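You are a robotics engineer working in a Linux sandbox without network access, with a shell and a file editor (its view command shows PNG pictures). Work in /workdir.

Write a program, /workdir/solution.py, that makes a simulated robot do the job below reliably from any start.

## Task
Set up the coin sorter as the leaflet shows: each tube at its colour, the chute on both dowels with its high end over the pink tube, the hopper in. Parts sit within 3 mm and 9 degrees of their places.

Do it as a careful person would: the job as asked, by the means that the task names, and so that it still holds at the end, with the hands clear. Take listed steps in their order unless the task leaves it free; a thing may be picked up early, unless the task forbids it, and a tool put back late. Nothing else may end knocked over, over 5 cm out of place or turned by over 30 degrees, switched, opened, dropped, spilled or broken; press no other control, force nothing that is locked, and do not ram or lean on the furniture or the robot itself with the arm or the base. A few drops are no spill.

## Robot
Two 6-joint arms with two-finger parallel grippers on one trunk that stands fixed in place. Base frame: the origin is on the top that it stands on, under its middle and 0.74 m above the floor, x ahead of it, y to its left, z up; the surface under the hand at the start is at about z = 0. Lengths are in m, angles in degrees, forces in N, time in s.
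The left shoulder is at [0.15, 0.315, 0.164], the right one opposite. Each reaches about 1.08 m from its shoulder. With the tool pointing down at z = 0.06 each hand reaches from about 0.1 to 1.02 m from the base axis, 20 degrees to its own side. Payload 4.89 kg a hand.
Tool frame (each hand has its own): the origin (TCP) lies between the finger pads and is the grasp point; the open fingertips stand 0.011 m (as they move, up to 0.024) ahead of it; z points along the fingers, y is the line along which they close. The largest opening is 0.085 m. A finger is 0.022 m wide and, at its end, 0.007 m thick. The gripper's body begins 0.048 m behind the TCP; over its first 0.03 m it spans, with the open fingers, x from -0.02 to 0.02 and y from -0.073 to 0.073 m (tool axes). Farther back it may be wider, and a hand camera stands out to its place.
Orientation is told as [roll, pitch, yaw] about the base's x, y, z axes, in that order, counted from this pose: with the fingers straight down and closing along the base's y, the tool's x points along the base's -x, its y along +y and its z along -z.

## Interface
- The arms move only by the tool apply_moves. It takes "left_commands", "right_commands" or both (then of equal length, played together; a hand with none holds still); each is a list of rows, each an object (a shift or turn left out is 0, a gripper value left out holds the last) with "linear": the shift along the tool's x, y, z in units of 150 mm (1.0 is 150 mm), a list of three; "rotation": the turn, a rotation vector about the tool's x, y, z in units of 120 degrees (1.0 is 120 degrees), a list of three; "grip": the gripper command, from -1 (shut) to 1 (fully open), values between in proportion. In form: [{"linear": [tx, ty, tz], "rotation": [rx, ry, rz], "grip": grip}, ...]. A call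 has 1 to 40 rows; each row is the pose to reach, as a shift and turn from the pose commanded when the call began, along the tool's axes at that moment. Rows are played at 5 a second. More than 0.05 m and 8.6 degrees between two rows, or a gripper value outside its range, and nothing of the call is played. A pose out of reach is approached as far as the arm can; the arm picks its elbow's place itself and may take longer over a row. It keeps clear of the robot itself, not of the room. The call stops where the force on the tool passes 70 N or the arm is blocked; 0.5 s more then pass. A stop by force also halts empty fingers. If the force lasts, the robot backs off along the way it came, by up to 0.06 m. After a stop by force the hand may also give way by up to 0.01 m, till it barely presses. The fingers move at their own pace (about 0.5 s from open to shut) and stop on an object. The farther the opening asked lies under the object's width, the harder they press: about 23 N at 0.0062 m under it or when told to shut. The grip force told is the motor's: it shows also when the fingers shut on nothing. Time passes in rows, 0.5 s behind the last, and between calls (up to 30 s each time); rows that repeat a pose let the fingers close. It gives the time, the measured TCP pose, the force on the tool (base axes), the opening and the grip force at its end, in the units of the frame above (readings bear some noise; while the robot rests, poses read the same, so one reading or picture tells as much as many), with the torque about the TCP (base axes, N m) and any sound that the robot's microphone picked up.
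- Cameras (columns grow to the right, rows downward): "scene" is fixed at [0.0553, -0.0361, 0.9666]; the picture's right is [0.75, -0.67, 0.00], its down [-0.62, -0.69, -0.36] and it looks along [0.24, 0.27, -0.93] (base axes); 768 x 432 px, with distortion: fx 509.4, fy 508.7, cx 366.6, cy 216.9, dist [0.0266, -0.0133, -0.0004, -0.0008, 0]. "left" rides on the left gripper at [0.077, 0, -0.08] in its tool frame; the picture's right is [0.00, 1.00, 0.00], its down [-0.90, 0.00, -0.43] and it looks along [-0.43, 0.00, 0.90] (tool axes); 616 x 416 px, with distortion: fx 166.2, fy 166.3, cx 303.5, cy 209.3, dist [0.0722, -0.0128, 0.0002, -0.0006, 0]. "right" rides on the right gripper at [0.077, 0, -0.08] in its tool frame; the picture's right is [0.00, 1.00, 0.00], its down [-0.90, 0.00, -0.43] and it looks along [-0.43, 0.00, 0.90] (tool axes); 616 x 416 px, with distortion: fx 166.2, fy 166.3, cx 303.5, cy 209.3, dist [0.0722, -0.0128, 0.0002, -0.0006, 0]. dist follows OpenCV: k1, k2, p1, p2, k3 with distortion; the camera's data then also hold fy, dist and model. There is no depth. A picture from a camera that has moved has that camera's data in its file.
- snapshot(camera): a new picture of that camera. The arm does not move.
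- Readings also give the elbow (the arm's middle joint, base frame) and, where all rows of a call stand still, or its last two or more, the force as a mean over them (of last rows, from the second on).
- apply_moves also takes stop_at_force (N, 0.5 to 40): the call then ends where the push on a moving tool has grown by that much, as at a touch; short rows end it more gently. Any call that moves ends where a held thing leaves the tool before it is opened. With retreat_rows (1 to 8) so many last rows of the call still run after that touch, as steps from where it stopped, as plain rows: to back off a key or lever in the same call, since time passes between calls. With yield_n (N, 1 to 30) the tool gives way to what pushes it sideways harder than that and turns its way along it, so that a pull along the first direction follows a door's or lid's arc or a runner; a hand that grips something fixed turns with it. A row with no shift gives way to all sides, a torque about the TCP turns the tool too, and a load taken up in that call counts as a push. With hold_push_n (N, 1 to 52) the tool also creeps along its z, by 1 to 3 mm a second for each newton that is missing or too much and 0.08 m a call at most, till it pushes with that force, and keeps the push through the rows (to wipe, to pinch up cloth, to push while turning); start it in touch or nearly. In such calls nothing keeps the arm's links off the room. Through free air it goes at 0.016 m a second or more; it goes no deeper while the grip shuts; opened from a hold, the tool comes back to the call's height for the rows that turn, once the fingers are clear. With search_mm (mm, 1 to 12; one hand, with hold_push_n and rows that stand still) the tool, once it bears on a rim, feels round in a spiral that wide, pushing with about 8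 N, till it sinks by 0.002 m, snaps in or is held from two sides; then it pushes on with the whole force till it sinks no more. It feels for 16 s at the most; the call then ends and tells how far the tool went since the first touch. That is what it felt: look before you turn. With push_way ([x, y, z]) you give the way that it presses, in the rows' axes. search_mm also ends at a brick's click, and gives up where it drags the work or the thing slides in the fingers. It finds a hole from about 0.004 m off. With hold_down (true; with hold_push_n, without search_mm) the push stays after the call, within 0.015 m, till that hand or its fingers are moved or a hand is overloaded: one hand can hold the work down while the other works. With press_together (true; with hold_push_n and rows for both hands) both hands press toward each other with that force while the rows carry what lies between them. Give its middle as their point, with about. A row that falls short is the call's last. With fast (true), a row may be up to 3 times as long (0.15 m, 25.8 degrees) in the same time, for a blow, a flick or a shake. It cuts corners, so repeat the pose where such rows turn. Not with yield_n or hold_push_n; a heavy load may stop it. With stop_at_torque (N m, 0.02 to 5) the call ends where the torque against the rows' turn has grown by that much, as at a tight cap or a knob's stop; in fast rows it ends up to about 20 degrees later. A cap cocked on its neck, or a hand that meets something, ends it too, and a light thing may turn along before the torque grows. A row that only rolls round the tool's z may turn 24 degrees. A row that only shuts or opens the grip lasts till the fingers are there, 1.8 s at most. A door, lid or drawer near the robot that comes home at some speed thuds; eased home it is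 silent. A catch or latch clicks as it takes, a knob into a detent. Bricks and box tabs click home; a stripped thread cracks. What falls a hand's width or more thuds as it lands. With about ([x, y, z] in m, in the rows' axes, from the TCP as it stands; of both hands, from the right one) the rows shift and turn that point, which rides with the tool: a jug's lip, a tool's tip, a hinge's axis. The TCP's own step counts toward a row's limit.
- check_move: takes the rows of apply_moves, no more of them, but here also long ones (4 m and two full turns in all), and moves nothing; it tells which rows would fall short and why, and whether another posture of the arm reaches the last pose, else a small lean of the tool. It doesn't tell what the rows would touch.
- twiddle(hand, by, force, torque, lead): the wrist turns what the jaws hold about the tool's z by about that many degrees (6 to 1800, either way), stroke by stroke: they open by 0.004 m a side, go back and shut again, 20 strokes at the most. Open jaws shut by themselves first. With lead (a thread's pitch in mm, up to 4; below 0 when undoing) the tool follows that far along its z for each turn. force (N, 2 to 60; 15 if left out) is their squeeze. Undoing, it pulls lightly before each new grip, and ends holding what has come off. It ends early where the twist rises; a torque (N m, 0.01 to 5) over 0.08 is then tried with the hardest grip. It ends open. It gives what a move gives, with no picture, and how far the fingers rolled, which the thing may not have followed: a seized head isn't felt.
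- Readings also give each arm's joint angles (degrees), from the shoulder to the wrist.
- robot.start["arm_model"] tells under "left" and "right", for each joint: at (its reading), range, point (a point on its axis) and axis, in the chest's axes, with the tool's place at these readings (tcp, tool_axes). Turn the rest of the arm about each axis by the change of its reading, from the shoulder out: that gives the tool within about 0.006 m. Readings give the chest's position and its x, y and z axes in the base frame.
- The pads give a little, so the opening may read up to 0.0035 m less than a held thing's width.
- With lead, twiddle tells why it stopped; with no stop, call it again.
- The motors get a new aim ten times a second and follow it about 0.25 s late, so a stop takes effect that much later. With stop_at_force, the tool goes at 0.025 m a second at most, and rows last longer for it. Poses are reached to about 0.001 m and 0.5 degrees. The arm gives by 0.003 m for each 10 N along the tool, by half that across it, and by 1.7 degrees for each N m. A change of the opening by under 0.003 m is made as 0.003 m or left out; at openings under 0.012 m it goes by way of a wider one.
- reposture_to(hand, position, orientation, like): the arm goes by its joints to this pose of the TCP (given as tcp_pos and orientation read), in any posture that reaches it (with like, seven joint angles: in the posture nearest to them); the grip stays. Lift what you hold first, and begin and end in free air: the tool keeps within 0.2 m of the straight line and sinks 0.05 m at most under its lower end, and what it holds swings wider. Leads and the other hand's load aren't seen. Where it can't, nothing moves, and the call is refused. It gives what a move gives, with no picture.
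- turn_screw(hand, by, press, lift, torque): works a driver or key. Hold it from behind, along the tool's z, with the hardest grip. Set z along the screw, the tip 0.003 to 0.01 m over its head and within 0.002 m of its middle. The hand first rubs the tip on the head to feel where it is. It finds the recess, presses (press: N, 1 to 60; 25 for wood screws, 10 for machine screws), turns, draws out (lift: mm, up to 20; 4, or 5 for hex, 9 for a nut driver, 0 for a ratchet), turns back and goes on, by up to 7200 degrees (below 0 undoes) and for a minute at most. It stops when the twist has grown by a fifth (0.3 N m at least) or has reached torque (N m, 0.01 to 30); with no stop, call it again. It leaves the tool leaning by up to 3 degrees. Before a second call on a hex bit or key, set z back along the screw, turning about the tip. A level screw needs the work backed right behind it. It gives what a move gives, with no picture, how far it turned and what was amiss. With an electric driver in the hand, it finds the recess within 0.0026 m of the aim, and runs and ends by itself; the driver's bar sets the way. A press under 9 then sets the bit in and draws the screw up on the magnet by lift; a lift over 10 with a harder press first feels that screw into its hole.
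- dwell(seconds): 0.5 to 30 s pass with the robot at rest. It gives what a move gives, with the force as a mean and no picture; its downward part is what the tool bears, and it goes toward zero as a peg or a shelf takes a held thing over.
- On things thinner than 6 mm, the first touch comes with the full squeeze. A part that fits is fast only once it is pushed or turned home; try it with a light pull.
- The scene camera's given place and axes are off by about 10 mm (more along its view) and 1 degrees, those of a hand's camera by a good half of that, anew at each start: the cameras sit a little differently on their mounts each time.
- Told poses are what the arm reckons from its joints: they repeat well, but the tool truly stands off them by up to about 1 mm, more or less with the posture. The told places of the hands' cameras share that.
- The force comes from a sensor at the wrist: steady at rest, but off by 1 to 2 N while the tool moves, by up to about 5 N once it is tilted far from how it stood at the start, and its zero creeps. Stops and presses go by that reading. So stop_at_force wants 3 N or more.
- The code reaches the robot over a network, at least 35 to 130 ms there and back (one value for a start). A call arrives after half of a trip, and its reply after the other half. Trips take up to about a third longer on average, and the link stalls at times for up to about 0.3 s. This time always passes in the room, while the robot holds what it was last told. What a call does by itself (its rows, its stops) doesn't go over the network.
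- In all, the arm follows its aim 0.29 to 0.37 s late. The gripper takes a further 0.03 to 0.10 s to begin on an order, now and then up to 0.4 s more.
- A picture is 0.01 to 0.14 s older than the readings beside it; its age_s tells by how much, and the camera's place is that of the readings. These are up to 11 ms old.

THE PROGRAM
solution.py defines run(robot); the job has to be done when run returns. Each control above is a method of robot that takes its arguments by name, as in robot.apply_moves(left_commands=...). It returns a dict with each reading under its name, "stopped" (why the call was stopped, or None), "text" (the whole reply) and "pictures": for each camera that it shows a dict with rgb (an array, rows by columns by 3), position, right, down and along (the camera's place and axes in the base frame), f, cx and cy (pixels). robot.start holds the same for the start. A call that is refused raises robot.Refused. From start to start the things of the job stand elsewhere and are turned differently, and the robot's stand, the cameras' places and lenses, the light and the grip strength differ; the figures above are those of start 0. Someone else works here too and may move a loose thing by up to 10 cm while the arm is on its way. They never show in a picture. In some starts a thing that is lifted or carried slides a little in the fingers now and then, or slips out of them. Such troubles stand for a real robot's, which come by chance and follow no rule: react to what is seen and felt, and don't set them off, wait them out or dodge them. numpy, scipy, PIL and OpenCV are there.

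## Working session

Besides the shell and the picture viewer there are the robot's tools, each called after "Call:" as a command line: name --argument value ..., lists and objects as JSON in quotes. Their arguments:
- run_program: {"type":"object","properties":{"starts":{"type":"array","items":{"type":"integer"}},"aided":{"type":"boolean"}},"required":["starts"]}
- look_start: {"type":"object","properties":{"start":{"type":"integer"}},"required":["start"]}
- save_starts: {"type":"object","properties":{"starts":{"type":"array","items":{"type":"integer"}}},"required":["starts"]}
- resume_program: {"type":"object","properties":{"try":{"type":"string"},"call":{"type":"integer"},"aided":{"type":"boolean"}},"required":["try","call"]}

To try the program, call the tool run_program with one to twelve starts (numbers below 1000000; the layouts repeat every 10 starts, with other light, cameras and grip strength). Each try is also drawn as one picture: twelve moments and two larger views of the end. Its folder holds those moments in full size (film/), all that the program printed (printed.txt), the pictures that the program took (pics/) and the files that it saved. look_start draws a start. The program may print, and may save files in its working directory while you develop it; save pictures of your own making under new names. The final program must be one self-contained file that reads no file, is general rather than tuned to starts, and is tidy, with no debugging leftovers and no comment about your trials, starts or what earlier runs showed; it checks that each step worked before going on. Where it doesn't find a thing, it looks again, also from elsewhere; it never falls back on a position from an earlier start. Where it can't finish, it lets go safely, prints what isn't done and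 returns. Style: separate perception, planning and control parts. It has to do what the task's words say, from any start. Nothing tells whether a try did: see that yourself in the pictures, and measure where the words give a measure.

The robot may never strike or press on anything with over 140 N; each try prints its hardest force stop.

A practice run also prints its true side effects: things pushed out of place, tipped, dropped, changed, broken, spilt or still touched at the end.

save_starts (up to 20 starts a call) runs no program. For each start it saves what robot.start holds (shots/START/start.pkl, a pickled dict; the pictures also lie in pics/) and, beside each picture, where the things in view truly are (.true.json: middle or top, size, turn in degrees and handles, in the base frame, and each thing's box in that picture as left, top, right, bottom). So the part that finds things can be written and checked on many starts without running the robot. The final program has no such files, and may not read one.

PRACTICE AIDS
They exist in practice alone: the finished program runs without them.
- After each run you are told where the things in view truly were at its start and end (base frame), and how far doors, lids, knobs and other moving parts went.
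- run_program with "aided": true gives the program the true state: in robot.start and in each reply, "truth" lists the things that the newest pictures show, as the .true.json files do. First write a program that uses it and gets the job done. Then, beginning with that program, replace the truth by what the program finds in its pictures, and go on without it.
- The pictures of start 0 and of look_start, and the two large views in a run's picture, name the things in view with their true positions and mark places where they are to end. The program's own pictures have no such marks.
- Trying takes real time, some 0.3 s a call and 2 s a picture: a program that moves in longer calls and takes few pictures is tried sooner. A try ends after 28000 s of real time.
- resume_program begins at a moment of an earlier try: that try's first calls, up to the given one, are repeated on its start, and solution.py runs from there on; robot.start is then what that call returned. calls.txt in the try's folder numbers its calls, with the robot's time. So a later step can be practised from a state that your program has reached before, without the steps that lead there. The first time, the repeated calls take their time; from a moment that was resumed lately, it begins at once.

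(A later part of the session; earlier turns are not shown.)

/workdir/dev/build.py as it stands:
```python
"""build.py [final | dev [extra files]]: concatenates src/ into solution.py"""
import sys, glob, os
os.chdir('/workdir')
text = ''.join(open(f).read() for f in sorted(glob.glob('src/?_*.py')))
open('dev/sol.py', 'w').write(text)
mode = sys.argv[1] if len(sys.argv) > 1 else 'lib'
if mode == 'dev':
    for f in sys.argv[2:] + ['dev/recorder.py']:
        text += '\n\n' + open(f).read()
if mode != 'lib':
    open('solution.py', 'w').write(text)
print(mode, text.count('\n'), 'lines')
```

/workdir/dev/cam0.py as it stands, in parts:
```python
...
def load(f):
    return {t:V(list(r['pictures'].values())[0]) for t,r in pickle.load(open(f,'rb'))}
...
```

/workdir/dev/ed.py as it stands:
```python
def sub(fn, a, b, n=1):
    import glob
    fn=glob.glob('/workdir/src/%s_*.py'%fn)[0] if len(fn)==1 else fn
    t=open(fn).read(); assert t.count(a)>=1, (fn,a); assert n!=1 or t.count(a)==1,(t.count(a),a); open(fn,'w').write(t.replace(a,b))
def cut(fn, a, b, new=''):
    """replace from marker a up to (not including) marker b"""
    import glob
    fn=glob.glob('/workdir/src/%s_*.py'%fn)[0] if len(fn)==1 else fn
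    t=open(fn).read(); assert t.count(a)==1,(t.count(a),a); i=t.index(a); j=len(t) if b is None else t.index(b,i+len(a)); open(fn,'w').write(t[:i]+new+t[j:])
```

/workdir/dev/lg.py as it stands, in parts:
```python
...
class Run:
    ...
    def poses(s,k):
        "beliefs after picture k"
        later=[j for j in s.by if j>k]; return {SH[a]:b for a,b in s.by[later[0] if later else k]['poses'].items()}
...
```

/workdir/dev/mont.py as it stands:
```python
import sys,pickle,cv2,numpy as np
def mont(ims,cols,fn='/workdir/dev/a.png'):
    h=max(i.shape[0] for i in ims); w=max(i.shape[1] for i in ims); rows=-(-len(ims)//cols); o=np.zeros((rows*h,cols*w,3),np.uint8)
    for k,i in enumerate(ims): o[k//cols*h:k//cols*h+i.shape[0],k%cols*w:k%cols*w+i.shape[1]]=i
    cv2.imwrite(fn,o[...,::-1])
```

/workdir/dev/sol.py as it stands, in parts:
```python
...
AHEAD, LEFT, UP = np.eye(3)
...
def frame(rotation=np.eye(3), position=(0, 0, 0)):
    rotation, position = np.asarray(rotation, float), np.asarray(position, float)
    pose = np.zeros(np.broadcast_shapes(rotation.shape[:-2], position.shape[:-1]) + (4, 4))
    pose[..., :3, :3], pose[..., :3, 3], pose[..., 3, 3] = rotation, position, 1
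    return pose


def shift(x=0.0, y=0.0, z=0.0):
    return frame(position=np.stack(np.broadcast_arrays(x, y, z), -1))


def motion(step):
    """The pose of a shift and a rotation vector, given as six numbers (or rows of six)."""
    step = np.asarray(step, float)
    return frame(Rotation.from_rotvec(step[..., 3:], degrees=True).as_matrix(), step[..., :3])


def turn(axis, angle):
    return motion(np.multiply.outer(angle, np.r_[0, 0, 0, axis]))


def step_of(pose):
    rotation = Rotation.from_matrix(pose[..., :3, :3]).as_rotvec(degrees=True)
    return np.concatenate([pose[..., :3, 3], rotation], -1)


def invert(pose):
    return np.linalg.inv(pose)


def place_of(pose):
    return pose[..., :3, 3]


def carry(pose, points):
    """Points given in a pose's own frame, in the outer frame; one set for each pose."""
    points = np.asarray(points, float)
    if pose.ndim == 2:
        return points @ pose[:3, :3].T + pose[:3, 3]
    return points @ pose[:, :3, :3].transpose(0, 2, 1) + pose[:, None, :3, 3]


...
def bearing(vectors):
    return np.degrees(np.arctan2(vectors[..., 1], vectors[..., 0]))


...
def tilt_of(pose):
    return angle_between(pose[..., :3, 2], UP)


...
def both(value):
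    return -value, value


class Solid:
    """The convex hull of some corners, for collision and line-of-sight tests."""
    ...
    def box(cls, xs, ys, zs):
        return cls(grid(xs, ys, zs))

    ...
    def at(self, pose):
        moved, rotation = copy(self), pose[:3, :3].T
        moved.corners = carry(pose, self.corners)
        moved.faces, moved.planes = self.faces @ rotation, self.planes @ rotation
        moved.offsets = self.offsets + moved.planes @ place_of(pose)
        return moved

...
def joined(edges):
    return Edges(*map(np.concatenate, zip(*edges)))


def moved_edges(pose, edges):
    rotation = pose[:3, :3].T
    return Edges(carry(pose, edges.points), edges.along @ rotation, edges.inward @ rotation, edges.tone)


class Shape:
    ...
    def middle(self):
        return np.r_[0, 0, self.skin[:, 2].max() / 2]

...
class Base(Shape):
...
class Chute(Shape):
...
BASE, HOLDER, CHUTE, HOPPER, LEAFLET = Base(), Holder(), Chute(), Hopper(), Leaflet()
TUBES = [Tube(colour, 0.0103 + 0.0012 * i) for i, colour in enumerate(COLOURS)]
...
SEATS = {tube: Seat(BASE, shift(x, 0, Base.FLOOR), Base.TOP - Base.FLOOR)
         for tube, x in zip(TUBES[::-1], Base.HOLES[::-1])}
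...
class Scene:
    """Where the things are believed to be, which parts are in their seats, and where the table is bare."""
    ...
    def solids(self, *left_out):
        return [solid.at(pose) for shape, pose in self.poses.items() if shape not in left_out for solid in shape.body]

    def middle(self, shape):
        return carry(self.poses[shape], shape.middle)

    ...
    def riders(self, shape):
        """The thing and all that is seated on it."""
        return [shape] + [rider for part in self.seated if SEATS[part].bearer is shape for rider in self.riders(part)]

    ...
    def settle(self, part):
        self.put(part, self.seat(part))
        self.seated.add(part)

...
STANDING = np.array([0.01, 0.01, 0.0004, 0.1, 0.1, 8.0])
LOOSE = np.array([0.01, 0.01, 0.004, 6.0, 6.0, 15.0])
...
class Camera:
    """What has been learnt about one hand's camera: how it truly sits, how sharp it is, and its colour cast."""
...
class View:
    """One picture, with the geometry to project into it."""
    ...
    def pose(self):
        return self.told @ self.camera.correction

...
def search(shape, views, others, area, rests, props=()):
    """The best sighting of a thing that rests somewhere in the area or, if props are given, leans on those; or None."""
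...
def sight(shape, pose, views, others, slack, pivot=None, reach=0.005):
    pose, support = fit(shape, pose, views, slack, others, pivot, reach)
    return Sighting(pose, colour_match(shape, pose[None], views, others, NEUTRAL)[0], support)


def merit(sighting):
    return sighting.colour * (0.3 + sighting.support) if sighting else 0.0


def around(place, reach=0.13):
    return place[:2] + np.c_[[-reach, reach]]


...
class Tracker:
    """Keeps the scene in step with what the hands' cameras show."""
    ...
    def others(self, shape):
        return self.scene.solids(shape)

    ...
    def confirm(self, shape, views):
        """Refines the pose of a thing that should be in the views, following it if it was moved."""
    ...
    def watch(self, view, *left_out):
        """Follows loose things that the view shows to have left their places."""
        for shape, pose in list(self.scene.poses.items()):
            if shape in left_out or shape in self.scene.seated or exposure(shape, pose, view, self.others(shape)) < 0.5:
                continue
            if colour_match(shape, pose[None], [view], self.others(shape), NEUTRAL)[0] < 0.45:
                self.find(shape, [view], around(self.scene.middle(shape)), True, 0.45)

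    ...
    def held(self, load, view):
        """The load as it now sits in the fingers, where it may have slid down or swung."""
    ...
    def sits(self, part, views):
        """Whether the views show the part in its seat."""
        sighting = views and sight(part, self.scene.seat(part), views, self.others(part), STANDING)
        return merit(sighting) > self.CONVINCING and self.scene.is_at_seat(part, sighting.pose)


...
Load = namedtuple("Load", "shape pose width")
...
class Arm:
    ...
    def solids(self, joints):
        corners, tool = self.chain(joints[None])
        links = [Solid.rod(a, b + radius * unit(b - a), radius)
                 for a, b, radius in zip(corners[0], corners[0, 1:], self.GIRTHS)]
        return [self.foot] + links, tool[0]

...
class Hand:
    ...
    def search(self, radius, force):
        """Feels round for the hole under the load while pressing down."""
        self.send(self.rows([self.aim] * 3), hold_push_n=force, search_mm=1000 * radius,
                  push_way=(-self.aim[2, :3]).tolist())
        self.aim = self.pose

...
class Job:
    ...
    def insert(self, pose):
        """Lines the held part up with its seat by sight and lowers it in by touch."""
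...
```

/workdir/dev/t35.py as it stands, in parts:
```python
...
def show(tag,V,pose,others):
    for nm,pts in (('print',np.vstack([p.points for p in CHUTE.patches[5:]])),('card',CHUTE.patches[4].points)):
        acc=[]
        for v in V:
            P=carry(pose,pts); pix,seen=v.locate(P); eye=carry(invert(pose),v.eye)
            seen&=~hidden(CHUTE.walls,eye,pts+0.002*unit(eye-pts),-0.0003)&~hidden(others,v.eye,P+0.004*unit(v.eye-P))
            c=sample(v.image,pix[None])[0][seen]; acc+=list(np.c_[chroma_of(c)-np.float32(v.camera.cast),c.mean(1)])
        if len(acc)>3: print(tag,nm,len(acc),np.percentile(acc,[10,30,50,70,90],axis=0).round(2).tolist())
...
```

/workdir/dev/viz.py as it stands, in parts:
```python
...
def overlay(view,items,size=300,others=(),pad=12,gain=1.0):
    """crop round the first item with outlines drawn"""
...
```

```bash
cd /workdir; cut -c1-190 runs/026_start103/trace.txt | grep -v "^  *File\|^    " | head -190
```

```text
purple tube
   [12] find base 3 True c0.94 s0.55 m0.80 err -0.7 3.1 2.9 yaw -0.15  3.3s
   [12] find leaflet 3 True c0.95 s0.65 m0.91 err 3.8 2.8 0.8 yaw 0.33  1.0s
   [34] calibrate True [-2.7  1.   4.7  0.4 -0.1  0.2] err 0.2 -0.0 0.0 yaw -0.44 [0.77 0.72 0.66 0.69 0.75 0.73]
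   [58] find base 3 False c0.69 s0.21 m0.35 err -5.8 -3.3 0.8 yaw 0.25  2.9s
   [58] find leaflet 9 True c0.95 s0.44 m0.70 err 0.3 -0.7 2.2 yaw 0.16  2.7s
   [79] calibrate True [ 2.8 -0.4 14.5 -0.4 -0.1  0.7] err -1.1 0.5 0.2 yaw -0.31 [0.75 0.71 0.69 0.71 0.75 0.72]
   [91] find leaflet 20 True c0.98 s0.61 m0.89 err 0.0 -0.3 2.6 yaw 0.09 -> err -0.2 -0.3 3.1 yaw 0.08 6.1s
   [91] find holder 20 True c0.94 s0.57 m0.81 err 0.3 0.3 0.1 yaw 0.19  5.6s
   [91] find chute 20 True c0.85 s0.46 m0.64 err -0.6 0.2 -0.5 yaw -0.37  31.9s
   [91] find hopper 20 True c0.90 s0.55 m0.76 err 0.1 -0.5 -0.4  4.5s
   [91] find purple tube 20 True c0.79 s0.30 m0.48 err -0.0 -0.1 -0.1  3.6s
   [91] find blue tube 20 True c0.85 s0.33 m0.54 err -0.1 0.4 1.0  3.3s
   [91] find green tube 20 True c0.82 s0.29 m0.49 err 0.1 0.7 0.4  3.7s
   [91] find yellow tube 20 True c0.83 s0.34 m0.53 err 0.1 -0.0 0.9  3.6s
   [91] find pink tube 20 True c0.87 s0.25 m0.48 err 0.1 0.3 -0.1  3.6s
   approach purple tube right cost 1.8 tilt 0/0 seat 33s
   [99] confirm purple tube True c0.74 s0.53 m0.61 err 0.4 0.0 -0.2
   [101] t224 right {'stop_at_force': 5} [0.1597, 0.2242, 0.0553] F [-0.6, -0.5, 0.2] w 0.0407  []
   [102] confirm purple tube True c0.74 s0.48 m0.58 err 0.2 -0.5 0.0
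   [106] held purple tube c0.76 s0.60 m0.69 err 1.0 0.3 0.2 slid [-0.1 -0.4 -0.6]
   [109] held purple tube c0.74 s0.37 m0.49 err 0.1 3.9 -7.9 tilt 2.7/0 slid [-5.6  5.3  2.7]
   [109] confirm base True c0.95 s0.73 m0.97 err 0.2 0.3 0.2 yaw -0.44
   [113] held purple tube c0.70 s0.55 m0.60 err 0.9 0.2 0.2 tilt 2.9/2 slid [ 5.9 -7.8 -2.9]
   [113] confirm base True c0.91 s0.70 m0.91 err 0.2 0.3 0.1 yaw -0.44
   [115] t242 right {'stop_at_force': 4} [0.3313, 0.2604, 0.0707] F [-0.5, -0.9, 0.3] w 0.0292 stopped in row 13 (right hand): the force on the tool change []
   let go purple tube over seat 0.5
   [118] sits purple tube True c0.74 s0.50 m0.59 err 0.6 -0.5 0.1
blue tube
   approach blue tube right cost 0.4 tilt 0/0 seat 10s
   [122] confirm blue tube True c0.81 s0.45 m0.60 err 0.6 0.1 0.9
   [124] t257 right {'stop_at_force': 5} [0.0731, 0.1783, 0.0559] F [0.4, -1.0, -0.5] w 0.0385  []
   [125] confirm blue tube True c0.78 s0.58 m0.69 err 0.7 0.2 0.6
   [129] held blue tube c0.75 s0.58 m0.67 err 0.5 -0.6 0.6 tilt 0.3/1 slid [-0. -0. -0.]
   [132] held blue tube c0.73 s0.39 m0.51 err -0.1 4.0 -7.2 tilt 2.9/0 slid [-5.8  5.7  2.5]
   [132] confirm base True c0.91 s0.73 m0.94 err 0.3 -0.2 0.0 yaw -0.41
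   [136] held blue tube c0.71 s0.56 m0.61 err 0.5 0.4 0.6 tilt 3.2/2 slid [ 6.1 -7.7 -3.3]
   [136] confirm base True c0.92 s0.72 m0.94 err 0.3 0.4 0.1 yaw -0.44
   [138] t276 right {'stop_at_force': 4} [0.3353, 0.2244, 0.0721] F [0.1, -1.1, 0.5] w 0.0266 stopped in row 13 (right hand): the force on the tool change []
   let go blue tube over seat 0.9
   [141] sits blue tube True c0.78 s0.47 m0.60 err 0.8 0.3 0.0
green tube
   approach green tube right cost 0.6 tilt 0/0 seat 10s
   [145] confirm green tube True c0.82 s0.46 m0.62 err 0.9 0.4 0.4
   [147] t290 right {'stop_at_force': 5} [0.2331, 0.3386, 0.0555] F [-0.4, -1.0, -0.8] w 0.036  []
   [148] confirm green tube True c0.78 s0.58 m0.69 err 1.0 0.5 0.4
   [152] held green tube c0.76 s0.43 m0.55 err 1.2 -0.1 1.0 slid [ 0.  0. -0.]
   [155] held green tube c0.72 s0.50 m0.57 err 0.6 0.1 0.2 slid [ 0.  0. -0.]
   [155] confirm base True c0.91 s0.71 m0.92 err 0.4 0.0 0.1 yaw -0.43
   [159] held green tube c0.71 s0.56 m0.61 err 0.7 -0.0 0.8 slid [ 0.  0. -0.]
   [159] confirm base True c0.87 s0.69 m0.86 err 0.2 0.3 0.2 yaw -0.44
   [161] t308 right {'stop_at_force': 4} [0.3397, 0.1884, 0.0739] F [0.1, -0.1, 0.7] w 0.0252 stopped in row 13 (right hand): the force on the tool change []
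   let go green tube over seat 0.5
   [164] sits green tube True c0.68 s0.51 m0.55 err 1.2 -0.0 0.2
yellow tube
   approach yellow tube right cost 0.6 tilt 0/0 seat 8s
   [168] confirm yellow tube True c0.82 s0.42 m0.59 err 0.8 -0.5 0.8
   [170] t322 right {'stop_at_force': 5} [0.1281, 0.1487, 0.0561] F [0.5, -0.7, -0.8] w 0.0335  []
   [171] confirm yellow tube True c0.77 s0.53 m0.64 err 0.8 -0.6 0.7
   [175] held yellow tube c0.76 s0.68 m0.75 err 0.6 -0.8 0.5 slid [-0.  -0.3 -0.4]
   [177] t330 right {} [0.2864, 0.1056, 0.1209] F [-1.4, -0.6, -1.2] w 0.0148 stopped in row 9 (right hand): the held thing left the tool; []
Trouble: the yellow tube slipped out of the fingers.
yellow tube
   [186] find yellow tube 2 True c0.96 s0.46 m0.73 err 0.0 0.9 -0.4 tilt 90.0/90 at [0.263, 0.116, 0.012]  7.0s
   [196] find yellow tube 3 True c0.94 s0.45 m0.70 err 20.5 2.2 -0.4 tilt 90.0/90 at [0.263, 0.116, 0.012]  7.0s
   approach yellow tube right cost 9.6 tilt 0/0 RELAY 35s
   [200] confirm yellow tube True c0.94 s0.43 m0.69 err 20.6 2.1 -0.3 tilt 90.0/90 at [0.263, 0.116, 0.012]
   [202] t395 right {'stop_at_force': 5} [0.2679, 0.1169, 0.0271] F [-0.2, -0.1, -0.9] w 0.0346  []
   [203] confirm yellow tube True c0.84 s0.30 m0.50 err 21.1 1.7 -0.3 tilt 90.0/90 at [0.263, 0.116, 0.012]
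   [207] held yellow tube c0.74 s0.24 m0.40 err 21.4 1.6 0.4 tilt 89.9/90 at [0.263, 0.117, 0.076] slid [0. 0. 0.]
   [210] held yellow tube c0.69 s0.18 m0.33 err 0.5 21.0 0.2 tilt 90.1/90 at [0.129, 0.109, 0.076] slid [0. 0. 0.]
   [212] t412 right {'stop_at_force': 3.5} [0.1296, 0.1141, 0.027] F [-0.2, 0.2, 0.6] w 0.0227 stopped in row 15 (right hand): the force on the tool change []
   let go yellow tube over seat -6.6
   [215] confirm yellow tube True c0.78 s0.31 m0.47 err -0.1 20.6 -0.4 tilt 90.0/90 at [0.13, 0.109, 0.012]
yellow tube
   approach yellow tube right cost 9.1 tilt 45/45 RELAY 13s
   [218] confirm yellow tube True c0.69 s0.33 m0.43 err 0.0 20.2 -0.2 tilt 90.0/90 at [0.13, 0.109, 0.012]
   [220] t428 right {'stop_at_force': 5} [0.1298, 0.1132, 0.0277] F [-0.2, 0.4, -2.0] w 0.0335  []
   [221] find yellow tube 1 True c0.81 s0.26 m0.45 err 0.5 0.0 -0.3 tilt 90.0/90 at [0.13, 0.109, 0.012]  0.3s
   [221] confirm yellow tube True c0.81 s0.27 m0.46 err 0.5 0.0 -0.3 tilt 90.0/90 at [0.13, 0.109, 0.012]
Trouble: the yellow tube is not between the fingers.
yellow tube
   approach yellow tube right cost 8.5 tilt 0/0 RELAY 25s
   [226] find yellow tube 1 True c0.94 s0.39 m0.65 err 0.2 0.7 -0.5 tilt 90.0/90 at [0.13, 0.109, 0.012]  0.7s
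   [226] confirm yellow tube True c0.94 s0.40 m0.66 err 0.2 0.7 -0.5 tilt 90.0/90 at [0.13, 0.109, 0.012]
   approach yellow tube right cost 9.3 tilt 0/0 RELAY 30s
   [230] confirm yellow tube True c0.84 s0.46 m0.64 err 0.4 -0.1 -0.4 tilt 90.0/90 at [0.13, 0.109, 0.012]
   [232] t466 right {'stop_at_force': 5} [0.13, 0.0812, 0.0271] F [-0.3, -0.2, -0.8] w 0.0335  []
   [233] confirm yellow tube True c0.84 s0.48 m0.65 err 0.3 0.0 -0.4 tilt 90.0/90 at [0.13, 0.109, 0.012]
   [237] held yellow tube c0.84 s0.39 m0.58 err 0.5 -0.5 0.3 tilt 90.3/90 at [0.13, 0.109, 0.076] slid [-0. -0.  0.]
   [240] held yellow tube c0.83 s0.43 m0.60 err -0.3 0.1 0.7 tilt 86.0/90 at [0.069, 0.16, 0.077] slid [0.3 0.6 3.9]
   [242] t483 right {'stop_at_force': 3.5} [0.0979, 0.1599, 0.0271] F [0.1, 0.1, 1.3] w 0.0227 stopped in row 16 (right hand): the force on the tool change []
   let go yellow tube over seat -7.4
   [245] confirm yellow tube True c0.83 s0.48 m0.65 err 0.4 0.6 -0.4 tilt 90.0/90 at [0.071, 0.157, 0.012]
pink tube
   approach pink tube right cost 0.4 tilt 0/0 seat 8s
   [248] confirm pink tube True c0.82 s0.47 m0.63 err 1.0 0.6 -0.1
   [250] t497 right {'stop_at_force': 5} [0.2022, 0.1788, 0.06] F [-0.2, 0.4, -1.1] w 0.0338  []
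   [251] confirm pink tube True c0.88 s0.53 m0.73 err 0.8 0.2 0.1
   [255] held pink tube c0.82 s0.70 m0.82 err 0.5 -0.1 1.0 tilt 0.6/1 slid [ 0.4 -0.9 -0.4]
   [258] held pink tube c0.80 s0.63 m0.74 err 0.4 -0.2 0.7 tilt 0.4/1 slid [0. 0. 0.]
   [258] confirm base True c0.85 s0.67 m0.83 err 0.2 0.1 0.0 yaw -0.42
   [262] held pink tube c0.77 s0.59 m0.69 err 0.8 -0.7 1.0 tilt 0.1/1 slid [-0. -0. -0.]
   [262] confirm base True c0.78 s0.52 m0.64 err 0.4 0.2 -0.0 yaw -0.46
   [264] t514 right {'stop_at_force': 4} [0.3482, 0.1176, 0.0731] F [0.7, -0.4, 0.7] w 0.0202 stopped in row 13 (right hand): the force on the tool change []
   let go pink tube over seat 0.7
   [267] sits pink tube True c0.67 s0.52 m0.55 err 0.7 0.6 0.2
yellow tube
   approach yellow tube left cost 9.5 tilt 45/45 RELAY 23s
   [273] confirm yellow tube True c0.76 s0.49 m0.60 err -0.9 0.8 0.0 tilt 90.0/90 at [0.071, 0.157, 0.012]
   [275] t540 left {'stop_at_force': 5} [0.0547, 0.1572, 0.0285] F [0.3, 0.1, -2.3] w 0.0338  []
   [276] find yellow tube 1 False c0.83 s0.19 m0.41 err 13.6 3.8 -0.6 tilt 90.0/90 at [0.071, 0.157, 0.012]  0.2s
   [276] confirm yellow tube True c0.57 s0.37 m0.38 err -2.7 0.8 -0.2 tilt 90.0/90 at [0.071, 0.157, 0.012]
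   [281] held yellow tube c0.56 s0.11 m0.23 err -3.1 0.6 0.1 tilt 89.9/90 at [0.071, 0.157, 0.076] slid [ 0. -0. -0.]
   [285] held yellow tube c0.68 s0.19 m0.33 err 0.1 0.3 2.7 slid [0. 0. 0.]
   [287] t560 left {'stop_at_force': 3.5} [0.1462, 0.0397, 0.0483] F [-2.3, -1.5, 1.7] w 0.0223 stopped in row 12 (left hand): the force on the tool changed []
   let go yellow tube over seat -15.6
   [290] confirm yellow tube True c0.88 s0.67 m0.86 err 0.2 0.4 0.1
yellow tube
   approach yellow tube left cost 0.5 tilt 0/0 seat 10s
   [293] confirm yellow tube True c0.81 s0.64 m0.76 err -0.0 0.5 0.2
   [295] t575 left {'stop_at_force': 5} [0.1297, 0.0399, 0.0556] F [-1.4, -0.8, -0.9] w 0.0335  []
   [296] confirm yellow tube True c0.81 s0.40 m0.57 err -0.2 0.4 0.5
   [300] held yellow tube c0.75 s0.67 m0.73 err -0.8 -0.0 1.3 slid [ 0.6 -0.8 -0.5]
   [303] held yellow tube c0.75 s0.49 m0.60 err -1.1 -0.0 0.8 slid [-0.2 -1.4 -0.3]
   [303] confirm base True c0.86 s0.56 m0.74 err -1.4 0.6 0.1 yaw -0.31
   [307] held yellow tube c0.71 s0.58 m0.62 err -0.8 -0.4 0.9 tilt 0.3/1 slid [ 0.  0. -0.]
   [307] confirm base True c0.83 s0.41 m0.59 err -1.4 0.7 0.5 yaw -0.36
   [309] t594 left {'stop_at_force': 4} [0.3428, 0.1532, 0.0722] F [-1.3, -0.8, -0.2] w 0.0223 stopped in row 13 (left hand): the force on the tool changed []
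   let go yellow tube over seat 0.7
   [312] sits yellow tube True c0.81 s0.45 m0.61 err -0.4 0.4 0.5
chute
   [319] confirm base True c0.81 s0.61 m0.74 err -1.7 0.8 0.5 yaw -0.34
   [319] sits pink tube True c0.92 s0.32 m0.57 err -1.8 1.2 0.6
   [319] sits yellow tube True c0.91 s0.41 m0.65 err -1.3 0.8 0.6
   [319] sits green tube True c0.88 s0.33 m0.55 err -1.1 0.6 0.5
   [319] sits blue tube True c0.90 s0.37 m0.61 err -1.2 0.5 0.4
   [319] sits purple tube True c0.93 s0.45 m0.70 err -1.5 0.3 0.7
   approach chute left cost 0.2 tilt 0/0 seat 6s
   [323] confirm chute True c0.80 s0.62 m0.74 err -1.4 0.4 0.4 yaw -0.17
   [325] t617 left {'stop_at_force': 5} [0.4632, 0.4082, 0.0409] F [-1.2, -0.5, -0.6] w 0.0544  []
   [326] confirm chute True c0.71 s0.34 m0.46 err -1.6 0.5 -0.6 yaw -0.07
   [331] held chute c0.72 s0.32 m0.44 err -0.8 0.3 -0.4 yaw -0.09 slid [-0.  0. -0.]
Traceback (most recent call last):
SystemExit: call limit

During handling of the above exception, another exception occurred:

Traceback (most recent call last):
SystemExit: call limit
```

```bash
cd /workdir; for d in runs/025_*; do echo -n "$d: "; awk '{t=$2; if ($4=="apply_moves" && t-p>9) printf "%s:%.0fs ", $1, t-p; p=t}' $d/calls.txt; echo; done; for d in runs/02[01]_* runs/01[6-9]_*; do [ -f $d/trace.txt ] && { echo -n "$d: "; awk '/^chute/{c=1} /^hopper/{c=0} c && /search_mm/{n++} END{print n+0}' $d/trace.txt; }; done | tr '\n' ' '; ls runs/025_start103/pics/287*; cat runs/025_start103/pics/287_left.json; cat dev/truthlib.py; cat dev/viz.py
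```

```text
runs/025_start100: 89:31s 
runs/025_start101: 
runs/025_start102: 
runs/025_start103: 243:18s 
runs/025_start104: 
runs/025_start105: 140:18s 
runs/025_start106: 61:31s 140:12s 169:14s 
runs/025_start107: 138:16s 182:16s 
runs/025_start108: 
runs/025_start109: 126:10s 
runs/020_start40: 0 runs/020_start41: 0 runs/020_start42: 0 runs/020_start43: 0 runs/020_start44: 0 runs/020_start45: 0 runs/020_start46: 0 runs/020_start47: 0 runs/020_start48: 0 runs/020_start49: 0 runs/021_start50: 1 runs/021_start51: 0 runs/021_start52: 0 runs/021_start53: 0 runs/021_start56: 0 runs/021_start58: 0 runs/016_start3: 0 runs/017_start7: 0 runs/017_start8: 0 runs/018_start20: 1 runs/018_start21: 0 runs/018_start23: 3 runs/018_start25: 0 runs/018_start26: 0 runs/018_start28: 0 runs/018_start29: 1 runs/018_start34: 0 runs/019_start32: 0 runs/019_start37: 0 runs/025_start103/pics/287_left.json
runs/025_start103/pics/287_left.png
{"position": [0.1825, 0.0884, 0.2497], "right": [-0.1225, 0.9924, 0.0031], "down": [0.8956, 0.1093, 0.4312], "along": [0.4276, 0.0555, -0.9023], "f": 166.2, "cx": 303.5, "cy": 209.3, "fy": 166.3, "dist": [0.0722, -0.0128, 0.0002, -0.0006, 0], "model": "radial", "age_s": 0.044}_NAMES = {'sorter base': BASE, 'coin chute': CHUTE, 'bottle-top hopper': HOPPER, 'tube holder': HOLDER, 'coin sorter leaflet': LEAFLET}
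_NAMES.update({t.colour + ' coin tube': t for t in TUBES})
def true_poses(things):
    out = {}
    for t in things:
        s = _NAMES.get(t['name'])
        if s is not None and not t.get('tilt'):
            out[s] = shift(t['centre'][0], t['centre'][1], round(t['centre'][2] - s.middle[2], 3)) @ turn(UP, t['yaw'])
    return out
from sol import *
from mont import mont
def overlay(view,items,size=300,others=(),pad=12,gain=1.0):
    """crop round the first item with outlines drawn"""
    pts=[]
    for k,(shape,pose) in enumerate(items):
        p=shape.facing(pose,view.eye); eye=carry(invert(p),view.eye); e=shape.outline(eye); P=carry(p,e.points); uv,seen=view.locate(P)
        seen&=~hidden(shape.walls,eye,e.points+0.002*unit(eye-e.points),-0.0002)&~hidden(others,view.eye,P+0.004*unit(view.eye-P),0.0005); pts.append(uv[seen])
    if len(pts[0])==0: lo,hi=np.array([0,0]),np.array([616,416])
    else: lo,hi=pts[0].min(0)-pad,pts[0].max(0)+pad
    c=(lo+hi)/2; Z=size/(hi-lo).max(); M=np.array([[Z,0,size/2-Z*c[0]],[0,Z,size/2-Z*c[1]]])
    im=np.clip(gain*cv2.warpAffine(view.image,M,(size,size),flags=cv2.INTER_CUBIC),0,255).astype(np.uint8)
    for k,u in enumerate(pts):
        for q in u@M[:,:2].T+M[:,2]: cv2.circle(im,(int(round(q[0])),int(round(q[1]))),1,[(255,0,0),(0,255,0),(0,255,255)][k%3],-1)
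    return im
def label(im,t): cv2.putText(im,t,(3,14),0,0.45,(255,255,0)); return im
```

```bash
cd /workdir; python dev/build.py; cat > dev/t40.py <<'E'
from lg import *
import json,os
r=Run('026_start103')
cams={}
for side in ('left','right'):
    n=[x for x in r.notes if x['side']==side][-1]; c=Camera(); vars(c).update(n['state']['hands'][side]['cam']); cams[side]=c
del r.log
def pv(name,opening=0.085,run='025_start103'):
    p=json.load(open(f'/workdir/runs/{run}/pics/{name}.json')); p['rgb']=cv2.imread(f'/workdir/runs/{run}/pics/{name}.png')[...,::-1].copy()
    return View(p,cams[name.split('_')[1]],opening)
names=sorted(os.path.basename(f)[:-4] for f in glob.glob('/workdir/runs/025_start103/pics/*.png'))
def scene(base,chute=True):
    sc=Scene(); sc.poses[BASE]=base
    for s in (LEAFLET,HOLDER,HOPPER): sc.poses[s]=r.notes[-1]['poses'][s.name]
    for t in TUBES+[CHUTE]*chute: sc.settle(t)
    return sc
d=lambda s:'none' if s is None else 'c%.2f s%.2f m%.2f %s %.1f'%(s.colour,s.support,merit(s),(1000*place_of(s.pose)).round(1),bearing(s.pose[:,0]))
true=shift(0.3355,0.1695)@turn(UP,98); old=shift(0.3406,0.1686)@turn(UP,96.7)
if __name__=='__main__':
    print({k:(c.sharpness,c.cast) for k,c in cams.items()})
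    for group in (['282_left'],['287_left','290_left'],*[[n] for n in names if '296'<=n<'345']):
        vs=[pv(n,0.0545 if n=='282_left' else 0.085) for n in group]
        sc=scene(true); t=Tracker(sc)
        print(group,'base with riders',d(sight(BASE,true,vs,t.others(BASE),STANDING)),'| bare',d(sight(BASE,true,vs,sc.solids(*sc.riders(BASE)),STANDING)),'| chute',d(sight(CHUTE,sc.poses[CHUTE],vs,t.others(CHUTE),STANDING)))
        if len(vs)>1:
            sc=scene(old); t=Tracker(sc); print('  from old',d(sight(BASE,old,vs,t.others(BASE),STANDING)))
            mont([overlay(v,[(BASE,true),(CHUTE,true@SEATS[CHUTE].pose)],600,gain=1.5) for v in vs],2)
E
cd dev; python t40.py
```

```text
lib 1937 lines
{'left': (np.float64(0.9358500999008509), (np.float64(0.01600000000000018), np.float64(0.032000000000000195))), 'right': (np.float64(0.9541989905788059), (np.float64(0.024000000000000188), np.float64(1.6653345369377348e-16)))}
['282_left'] base with riders c0.70 s0.74 m0.73 [3.362e+02 1.696e+02 3.000e-01] 98.0 | bare c0.14 s0.22 m0.07 [336.6 166.5   0.4] 98.0 | chute c0.75 s0.47 m0.58 [335.7 170.1  84.6] 97.9
['287_left', '290_left'] base with riders c0.76 s0.45 m0.57 [3.362e+02 1.695e+02 1.000e-01] 97.9 | bare c0.16 s0.21 m0.08 [336.2 169.6   0. ] 97.9 | chute c0.75 s0.51 m0.61 [334.9 170.1  84.5] 97.8
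  from old c0.66 s0.41 m0.47 [336.2 169.5   0. ] 97.9
['296_left'] base with riders c0.87 s0.56 m0.76 [3.363e+02 1.692e+02 1.000e-01] 98.0 | bare c0.69 s0.27 m0.39 [3.362e+02 1.691e+02 1.000e-01] 98.1 | chute c0.84 s0.58 m0.74 [335.7 169.9  84.7] 98.0
['299_left'] base with riders c0.75 s0.61 m0.68 [335.7 169.4   0. ] 97.8 | bare c0.34 s0.22 m0.18 [3.354e+02 1.704e+02 1.000e-01] 97.8 | chute c0.82 s0.51 m0.66 [335.4 169.9  84.3] 97.9
['302_left'] base with riders c0.76 s0.59 m0.67 [335.8 169.5   0. ] 97.9 | bare c0.57 s0.24 m0.31 [3.359e+02 1.695e+02 2.000e-01] 97.9 | chute c0.81 s0.68 m0.79 [335.4 170.4  84.3] 97.8
['305_left'] base with riders c0.75 s0.45 m0.57 [335.6 169.5   0. ] 97.9 | bare c0.47 s0.20 m0.23 [3.355e+02 1.696e+02 1.000e-01] 97.8 | chute c0.80 s0.57 m0.70 [335.2 170.   84.3] 97.7
['308_left'] base with riders c0.88 s0.48 m0.69 [3.367e+02 1.691e+02 1.000e-01] 98.0 | bare c0.71 s0.26 m0.39 [3.367e+02 1.693e+02 2.000e-01] 98.0 | chute c0.87 s0.57 m0.76 [336.1 169.9  84.6] 98.1
['311_left'] base with riders c0.76 s0.51 m0.61 [3.355e+02 1.687e+02 1.000e-01] 97.8 | bare c0.23 s0.23 m0.12 [3.356e+02 1.695e+02 3.000e-01] 97.9 | chute c0.88 s0.58 m0.77 [335.2 169.8  84.4] 97.8
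['315_left'] base with riders c0.87 s0.57 m0.76 [3.360e+02 1.692e+02 3.000e-01] 98.0 | bare c0.77 s0.30 m0.46 [3.360e+02 1.689e+02 1.000e-01] 97.9 | chute c0.85 s0.58 m0.75 [335.5 169.5  84.7] 98.0
['318_left'] base with riders c0.75 s0.49 m0.60 [336.2 169.4   0. ] 97.9 | bare c0.26 s0.24 m0.14 [3.361e+02 1.695e+02 1.000e-01] 97.9 | chute c0.49 s0.49 m0.39 [335.2 169.8  84.5] 98.0
['321_left'] base with riders c0.75 s0.40 m0.53 [ 3.360e+02  1.696e+02 -1.000e-01] 98.0 | bare c0.22 s0.20 m0.11 [336.1 169.5  -0. ] 98.0 | chute c0.71 s0.53 m0.59 [334.7 170.4  83.7] 97.4
['325_left'] base with riders c0.87 s0.42 m0.63 [336.6 169.5   0. ] 98.0 | bare c0.59 s0.29 m0.35 [3.365e+02 1.694e+02 1.000e-01] 98.0 | chute c0.88 s0.51 m0.72 [336.1 170.2  84.5] 98.1
['328_left'] base with riders c0.94 s0.68 m0.92 [3.364e+02 1.695e+02 1.000e-01] 98.0 | bare c0.73 s0.37 m0.48 [336.4 169.4  -0. ] 98.1 | chute c0.77 s0.64 m0.72 [336.  170.3  84.5] 97.9
['333_left'] base with riders c0.76 s0.48 m0.59 [336.2 169.6   0. ] 97.9 | bare c0.27 s0.24 m0.14 [3.362e+02 1.696e+02 1.000e-01] 97.9 | chute c0.49 s0.50 m0.39 [335.1 170.   84.6] 98.0
['336_left'] base with riders c0.76 s0.43 m0.55 [336.4 169.6  -0. ] 98.0 | bare c0.19 s0.21 m0.10 [336.4 169.6   0. ] 98.0 | chute c0.75 s0.54 m0.62 [335.1 170.5  83.8] 97.5
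['340_left'] base with riders c0.67 s0.73 m0.69 [3.363e+02 1.698e+02 2.000e-01] 97.9 | bare c0.29 s0.33 m0.19 [3.366e+02 1.672e+02 1.000e-01] 97.9 | chute c0.83 s0.57 m0.72 [335.7 170.2  84.4] 98.0
```

View /workdir/dev/a.png

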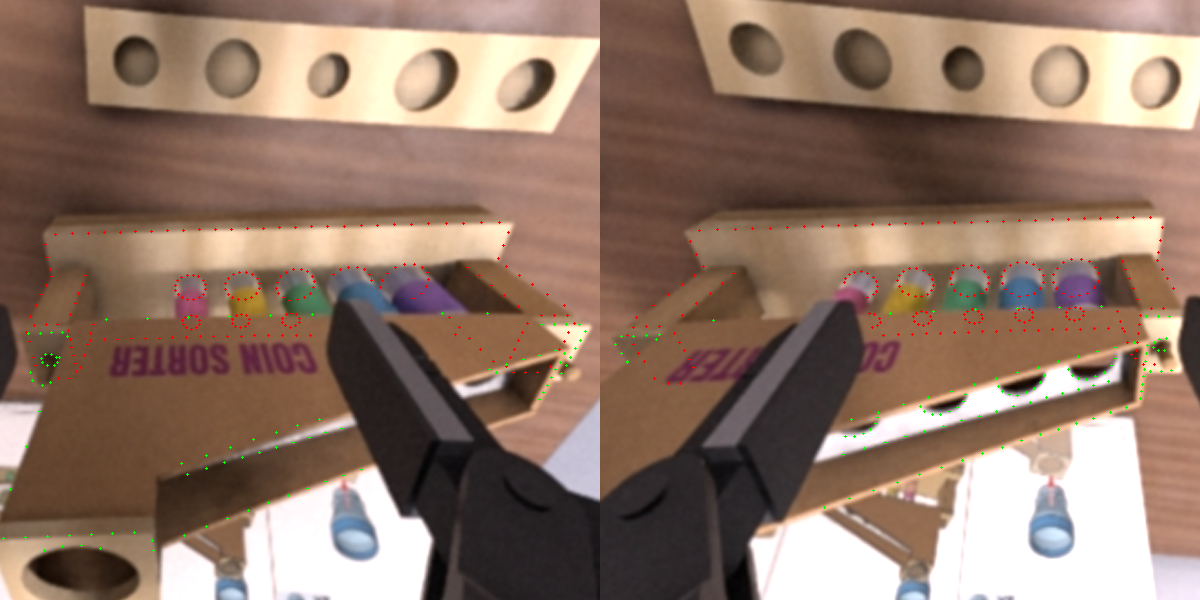

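```bash
cd /workdir/dev; cat > t41.py <<'E'
from t40 import *
np.set_printoptions(suppress=True)
sc=scene(old,False); t=Tracker(sc); sc.poses[CHUTE]=r.notes[-3]['poses']['chute']
P=lambda p:'%s %.2f tilt %.1f'%((1000*place_of(p)).round(1),bearing(p[:,0]),tilt_of(p))
cams['right'].is_calibrated=True
vs=[pv(n) for n in ('246_right','249_right')]
print(t.confirm(BASE,vs),'base',P(sc.poses[BASE]))
v=pv('258_left',0.0545); print(t.confirm(CHUTE,[v]),P(sc.poses[CHUTE])); t.watch(v,CHUTE); print('base',P(sc.poses[BASE]))
v=pv('261_left',0.0545); print(t.confirm(CHUTE,[v]),P(sc.poses[CHUTE])); t.watch(v,CHUTE); print('base',P(sc.poses[BASE]))
g=Load(CHUTE,invert(CHUTE.grasps[0].pose),0.0435)
off=step_of(invert(v.tool)@sc.poses[CHUTE]@invert(g.pose)); print(off)
load=g._replace(pose=motion(off*(1,0,1,0,1,0))@g.pose)
ims=[]
for n in ('265_left','269_left','274_left'):
    v=pv(n,0.042); l2=t.held(load,v); print(n,'slid',(step_of(l2.pose@invert(load.pose))*[1e3,1e3,1e3,1,1,1]).round(1),P(sc.poses[CHUTE]),d(sight(CHUTE,sc.poses[CHUTE],[v],(),STANDING/100)), '| free', d(sight(CHUTE,sc.poses[CHUTE],[v],(),LOOSE))); load=l2
    if n=='269_left':
        print('  sight',d(sight(BASE,sc.poses[BASE],[v],t.others(BASE),STANDING)))
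        print(t.confirm(BASE,[v]),'base',P(sc.poses[BASE]))
    ims.append(overlay(v,[(CHUTE,sc.poses[CHUTE]),(BASE,sc.poses[BASE])],600,gain=1.5))
mont(ims,3)
sc.settle(CHUTE)
v=pv('282_left',0.0545); print('tool at 282',P(v.tool@load.pose)); print(t.sits(CHUTE,[v]))
vs=[pv(n) for n in ('287_left','290_left')]
print(d(sight(BASE,sc.poses[BASE],vs,t.others(BASE),STANDING)), t.confirm(BASE,vs))
E
python t41.py
```

```text
True base [341.8 168.2  -0.2] 96.51 tilt 0.1
True [440.6 410.5   0.3] 172.82 tilt 0.2
base [341.8 168.2  -0.2] 96.51 tilt 0.1
True [440.6 410.5  -0.6] 172.93 tilt 0.2
base [341.8 168.2  -0.2] 96.51 tilt 0.1
[ 0.00050361 -0.00032997  0.00047298 -0.05469758  0.12343115  0.13098923]
265_left slid [-0.6  0.1  0.9  0.3  0.7  0.3] [440.  410.3  64. ] 172.81 tilt 0.7 c0.72 s0.35 m0.46 [440.  410.3  64. ] 172.8 | free c0.72 s0.34 m0.46 [440.  409.8  63.9] 172.6
269_left slid [ 0. -0. -0.  0.  0. -0.] [270.  183.1 148.9] 96.16 tilt 0.6 c0.69 s0.33 m0.43 [270.  183.2 148.9] 96.2 | free c0.69 s0.36 m0.46 [270.  183.3 149.3] 96.2
  sight c0.83 s0.54 m0.70 [341.2 168.6  -0.2] 96.8
True base [341.2 168.6  -0.2] 96.77 tilt 0.1
274_left slid [ 0. -0. -0.  0.  0. -0.] [340.9 168.4 109.8] 96.66 tilt 0.5 c0.68 s0.31 m0.41 [340.9 168.4 109.8] 96.7 | free c0.68 s0.33 m0.43 [340.6 168.6 109.9] 96.5
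tool at 282 [333.3 170.9 143.3] 97.51 tilt 0.2
False
c0.45 s0.41 m0.32 [336.3 169.6  -0.1] 97.9 False
```

View /workdir/dev/a.png

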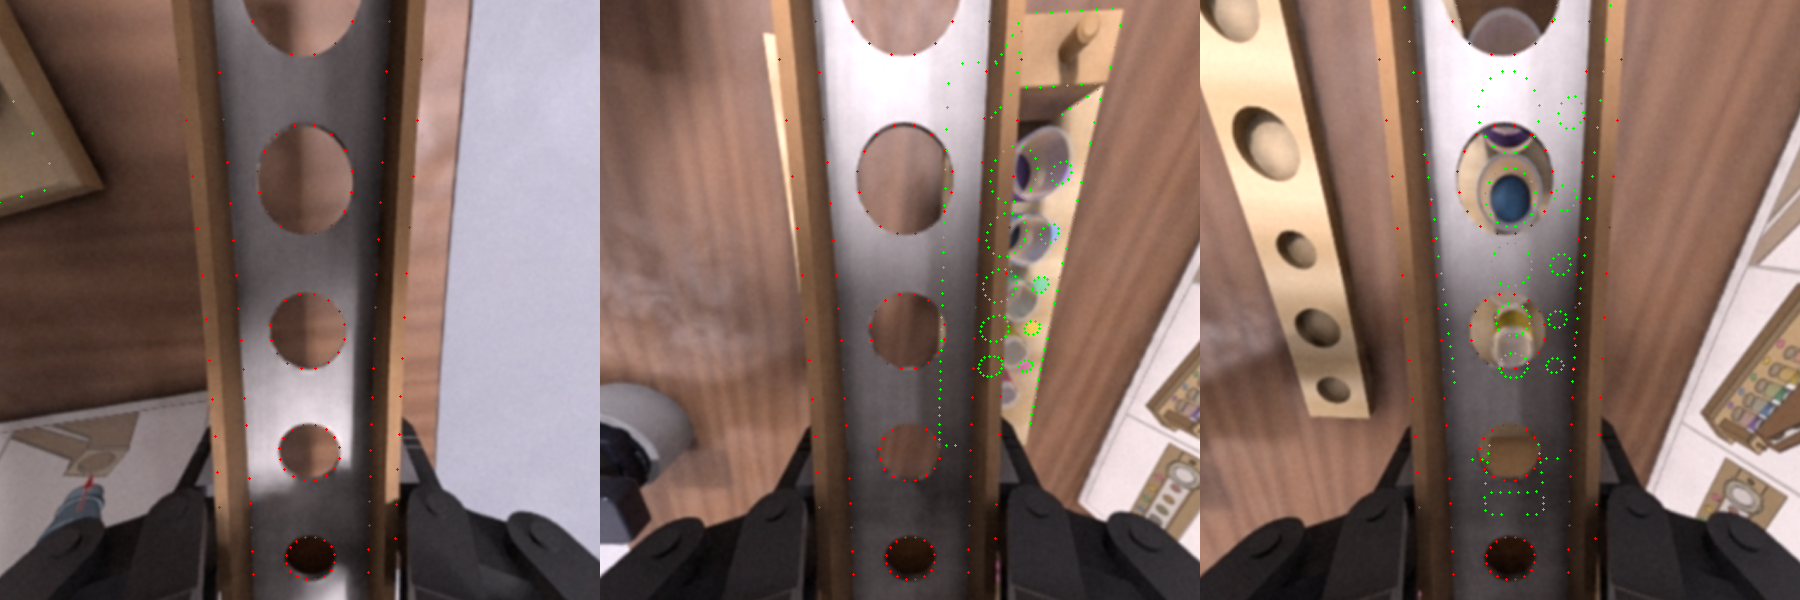

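```bash
cd /workdir; cat > dev/e50.py <<'E'
import sys; sys.path.insert(0,'/workdir/dev')
from ed import sub
sub('b','''BASE, HOLDER, CHUTE, HOPPER, LEAFLET = Base(),''','''class Sorter(Shape):
    """The base with the chute and other parts on it, which hide much of it; their poses are in its frame."""

    def __init__(self, parts):
        chute, underside = parts[CHUTE], Solid.box(both(Chute.END), both(Chute.HALF), (0, 0.002))
        self.body = BASE.body
        self.walls = [underside.at(chute)]
        self.walls += [solid.at(pose) for part, pose in parts.items() for solid in part.walls or part.body]
        self.patches = BASE.patches + [patch._replace(points=carry(chute, patch.points)) for patch in CHUTE.patches]
        self.edges = joined([BASE.edges, moved_edges(chute, CHUTE.edges)])


BASE, HOLDER, CHUTE, HOPPER, LEAFLET = Base(),''')
sub('b','''    def put(self, shape, pose):
''','''    def looks(self, shape):
        """The shapes in which the thing may show."""
        if shape is not BASE or CHUTE not in self.seated:
            return [shape]
        return [BASE, Sorter({part: invert(self.poses[BASE]) @ self.poses[part] for part in self.riders(BASE)})]

    def put(self, shape, pose):
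''')
sub('c','''        best = max((search(shape, views, others, area, rests) for rests in kinds), key=merit)
        if shape in self.scene.poses:
            best = max(sight(shape, self.scene.poses[shape], views, others, STANDING), best, key=merit)
''','''        looks = self.scene.looks(shape)
        best = max((search(look, views, others, area, rests) for look, rests in product(looks, kinds)), key=merit)
        if shape in self.scene.poses:
            best = max(*(sight(look, self.scene.poses[shape], views, others, STANDING) for look in looks), best, key=merit)
''')
E
python dev/e50.py; python dev/build.py; cd dev; python t41.py | tail -3; cat > t42.py <<'E'
from t40 import *
import time
np.set_printoptions(suppress=True)
ns=[n for n in names if '287'<=n<'420' and 'left' in n]
rng=np.random.default_rng(0)
for i in range(0,len(ns)-2,2):
    vs=[pv(n) for n in ns[i:i+(2 if i%4==0 else 3)]]
    guess=shift(*rng.uniform(-0.07,0.07,2))@true@turn(UP,rng.uniform(-20,20))
    sc=scene(guess); t=Tracker(sc); t0=time.time()
    S=sc.looks(BASE)[1]; others=sc.solids(*sc.riders(BASE))
    s=search(S,vs,others,around(sc.middle(BASE),0.2),S.stands)
    print(ns[i],len(vs),d(s),'%.1fs'%(time.time()-t0),'| at truth',d(sight(S,true,vs,others,STANDING)),'| flipped',d(sight(S,true@turn(UP,180),vs,others,STANDING)))
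E
python t42.py
```

```text
lib 1956 lines
tool at 282 [333.3 170.9 143.3] 97.51 tilt 0.2
False
c0.45 s0.41 m0.32 [336.3 169.6  -0.1] 97.9 True
287_left 2 c0.76 s0.44 m0.56 [336.2 169.6  -0.2] 97.8 10.8s | at truth c0.76 s0.43 m0.56 [336.  169.8  -0. ] 97.8 | flipped c0.21 s0.23 m0.11 [336.1 169.7   0.1] -82.1
296_left 3 c0.88 s0.56 m0.76 [335.7 170.    0.4] 97.9 12.4s | at truth c0.88 s0.56 m0.76 [335.7 170.    0.4] 97.9 | flipped c0.37 s0.20 m0.18 [335.9 169.4   0.1] -82.1
302_left 2 c0.78 s0.59 m0.69 [335.5 170.1   0.5] 97.8 8.1s | at truth c0.78 s0.59 m0.69 [335.5 170.1   0.5] 97.8 | flipped c0.38 s0.20 m0.19 [335.6 169.7  -0.1] -82.1
308_left 3 c0.92 s0.49 m0.73 [335.9 169.8   0.3] 98.0 13.3s | at truth c0.92 s0.49 m0.72 [335.9 169.8   0.3] 98.0 | flipped c0.35 s0.20 m0.17 [336.1 169.1   0. ] -82.1
315_left 2 c0.85 s0.53 m0.70 [335.7 169.6   0.5] 97.9 10.1s | at truth c0.85 s0.52 m0.70 [335.7 169.6   0.5] 97.9 | flipped c0.32 s0.25 m0.18 [336.  169.3   0.3] -82.2
321_left 3 c0.91 s0.52 m0.74 [336.3 169.8  -0. ] 98.0 14.3s | at truth c0.90 s0.52 m0.74 [336.3 169.8  -0.1] 98.0 | flipped c0.31 s0.24 m0.17 [336.4 170.1  -0.2] -82.0
328_left 2 c0.86 s0.57 m0.75 [336.2 169.9   0.2] 97.9 10.2s | at truth c0.86 s0.57 m0.75 [336.2 169.9   0.2] 97.9 | flipped c0.35 s0.25 m0.19 [336.3 170.7  -0. ] -82.1
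336_left 3 c0.74 s0.50 m0.60 [336.  170.1   0.1] 97.9 14.3s | at truth c0.74 s0.50 m0.60 [336.  170.1   0.1] 97.9 | flipped c0.26 s0.25 m0.14 [336.2 169.9  -0.1] -82.1
345_left 2 c0.76 s0.46 m0.58 [336.  169.4  -0.2] 97.8 10.5s | at truth c0.76 s0.46 m0.58 [335.9 169.5  -0.1] 97.9 | flipped c0.21 s0.23 m0.11 [336.1 169.5  -0.1] -82.1
352_left 3 c0.91 s0.56 m0.78 [336.1 170.1   0.3] 98.0 12.7s | at truth c0.91 s0.56 m0.78 [336.1 170.1   0.3] 98.0 | flipped c0.27 s0.22 m0.14 [336.1 169.7   0. ] -82.1
359_left 2 c0.88 s0.59 m0.78 [335.8 170.    0.3] 97.9 10.5s | at truth c0.88 s0.60 m0.78 [335.8 170.    0.3] 97.9 | flipped c0.33 s0.23 m0.18 [335.9 169.5   0.1] -82.1
366_left 3 c0.78 s0.51 m0.63 [335.8 169.8  -0. ] 97.8 19.6s | at truth c0.78 s0.51 m0.63 [335.8 169.8  -0. ] 97.8 | flipped c0.22 s0.23 m0.11 [335.9 169.6   0.2] -82.1
372_left 2 c0.89 s0.48 m0.70 [336.2 169.8  -0.1] 98.0 13.0s | at truth c0.89 s0.48 m0.70 [336.2 169.8  -0.1] 98.0 | flipped c0.35 s0.21 m0.18 [336.3 169.2  -0.1] -82.0
379_left 3 c0.77 s0.47 m0.60 [336.1 169.8  -0. ] 97.8 19.6s | at truth c0.78 s0.47 m0.60 [336.1 169.8   0. ] 97.9 | flipped c0.21 s0.23 m0.11 [336.1 169.8   0.1] -82.1
385_left 2 c0.78 s0.48 m0.60 [335.8 169.5   0.1] 97.8 13.4s | at truth c0.78 s0.47 m0.60 [335.7 169.5   0.2] 97.8 | flipped c0.23 s0.22 m0.12 [335.9 169.6   0.1] -82.2
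391_left 3 c0.76 s0.48 m0.60 [335.9 169.7  -0.2] 97.8 20.6s | at truth c0.76 s0.48 m0.59 [335.8 169.8  -0. ] 97.8 | flipped c0.21 s0.25 m0.12 [335.9 169.8   0.1] -82.1
398_left 2 c0.75 s0.45 m0.56 [336.  169.4  -0.2] 97.8 14.2s | at truth c0.75 s0.44 m0.56 [336.  169.5  -0.2] 97.8 | flipped c0.21 s0.23 m0.11 [336.1 169.6  -0.1] -82.1
```

```bash
cd /workdir; python - <<'E'
import sys; sys.path.insert(0,'/workdir/dev')
from ed import sub
sub('c','''        best = max((search(look, views, others, area, rests) for look, rests in product(looks, kinds)), key=merit)
        if shape in self.scene.poses:
            best = max(*(sight(look, self.scene.poses[shape], views, others, STANDING) for look in looks), best, key=merit)
''','''        sightings = [search(look, views, others, area, rests) for look, rests in product(looks, kinds)]
        if shape in self.scene.poses:
            sightings += [sight(look, self.scene.poses[shape], views, others, STANDING) for look in looks]
        best = max(sightings, key=merit)
''')
import cv2,numpy as np
def m(run,names,out,cols=3):
    ims=[]
    for n in names:
        im=cv2.imread(f'runs/{run}/pics/{n}.png'); cv2.putText(im,n,(5,20),0,0.6,(0,255,255),2); ims.append(im)
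    while len(ims)%cols: ims.append(ims[0]*0)
    cv2.imwrite(out,np.vstack([np.hstack(ims[i:i+cols]) for i in range(0,len(ims),cols)]))
m('025_start107',['527_left','530_left'],'dev/a.png',2)
E
python dev/build.py; awk 'length>120' src/*.py
```

```text
lib 1957 lines
```

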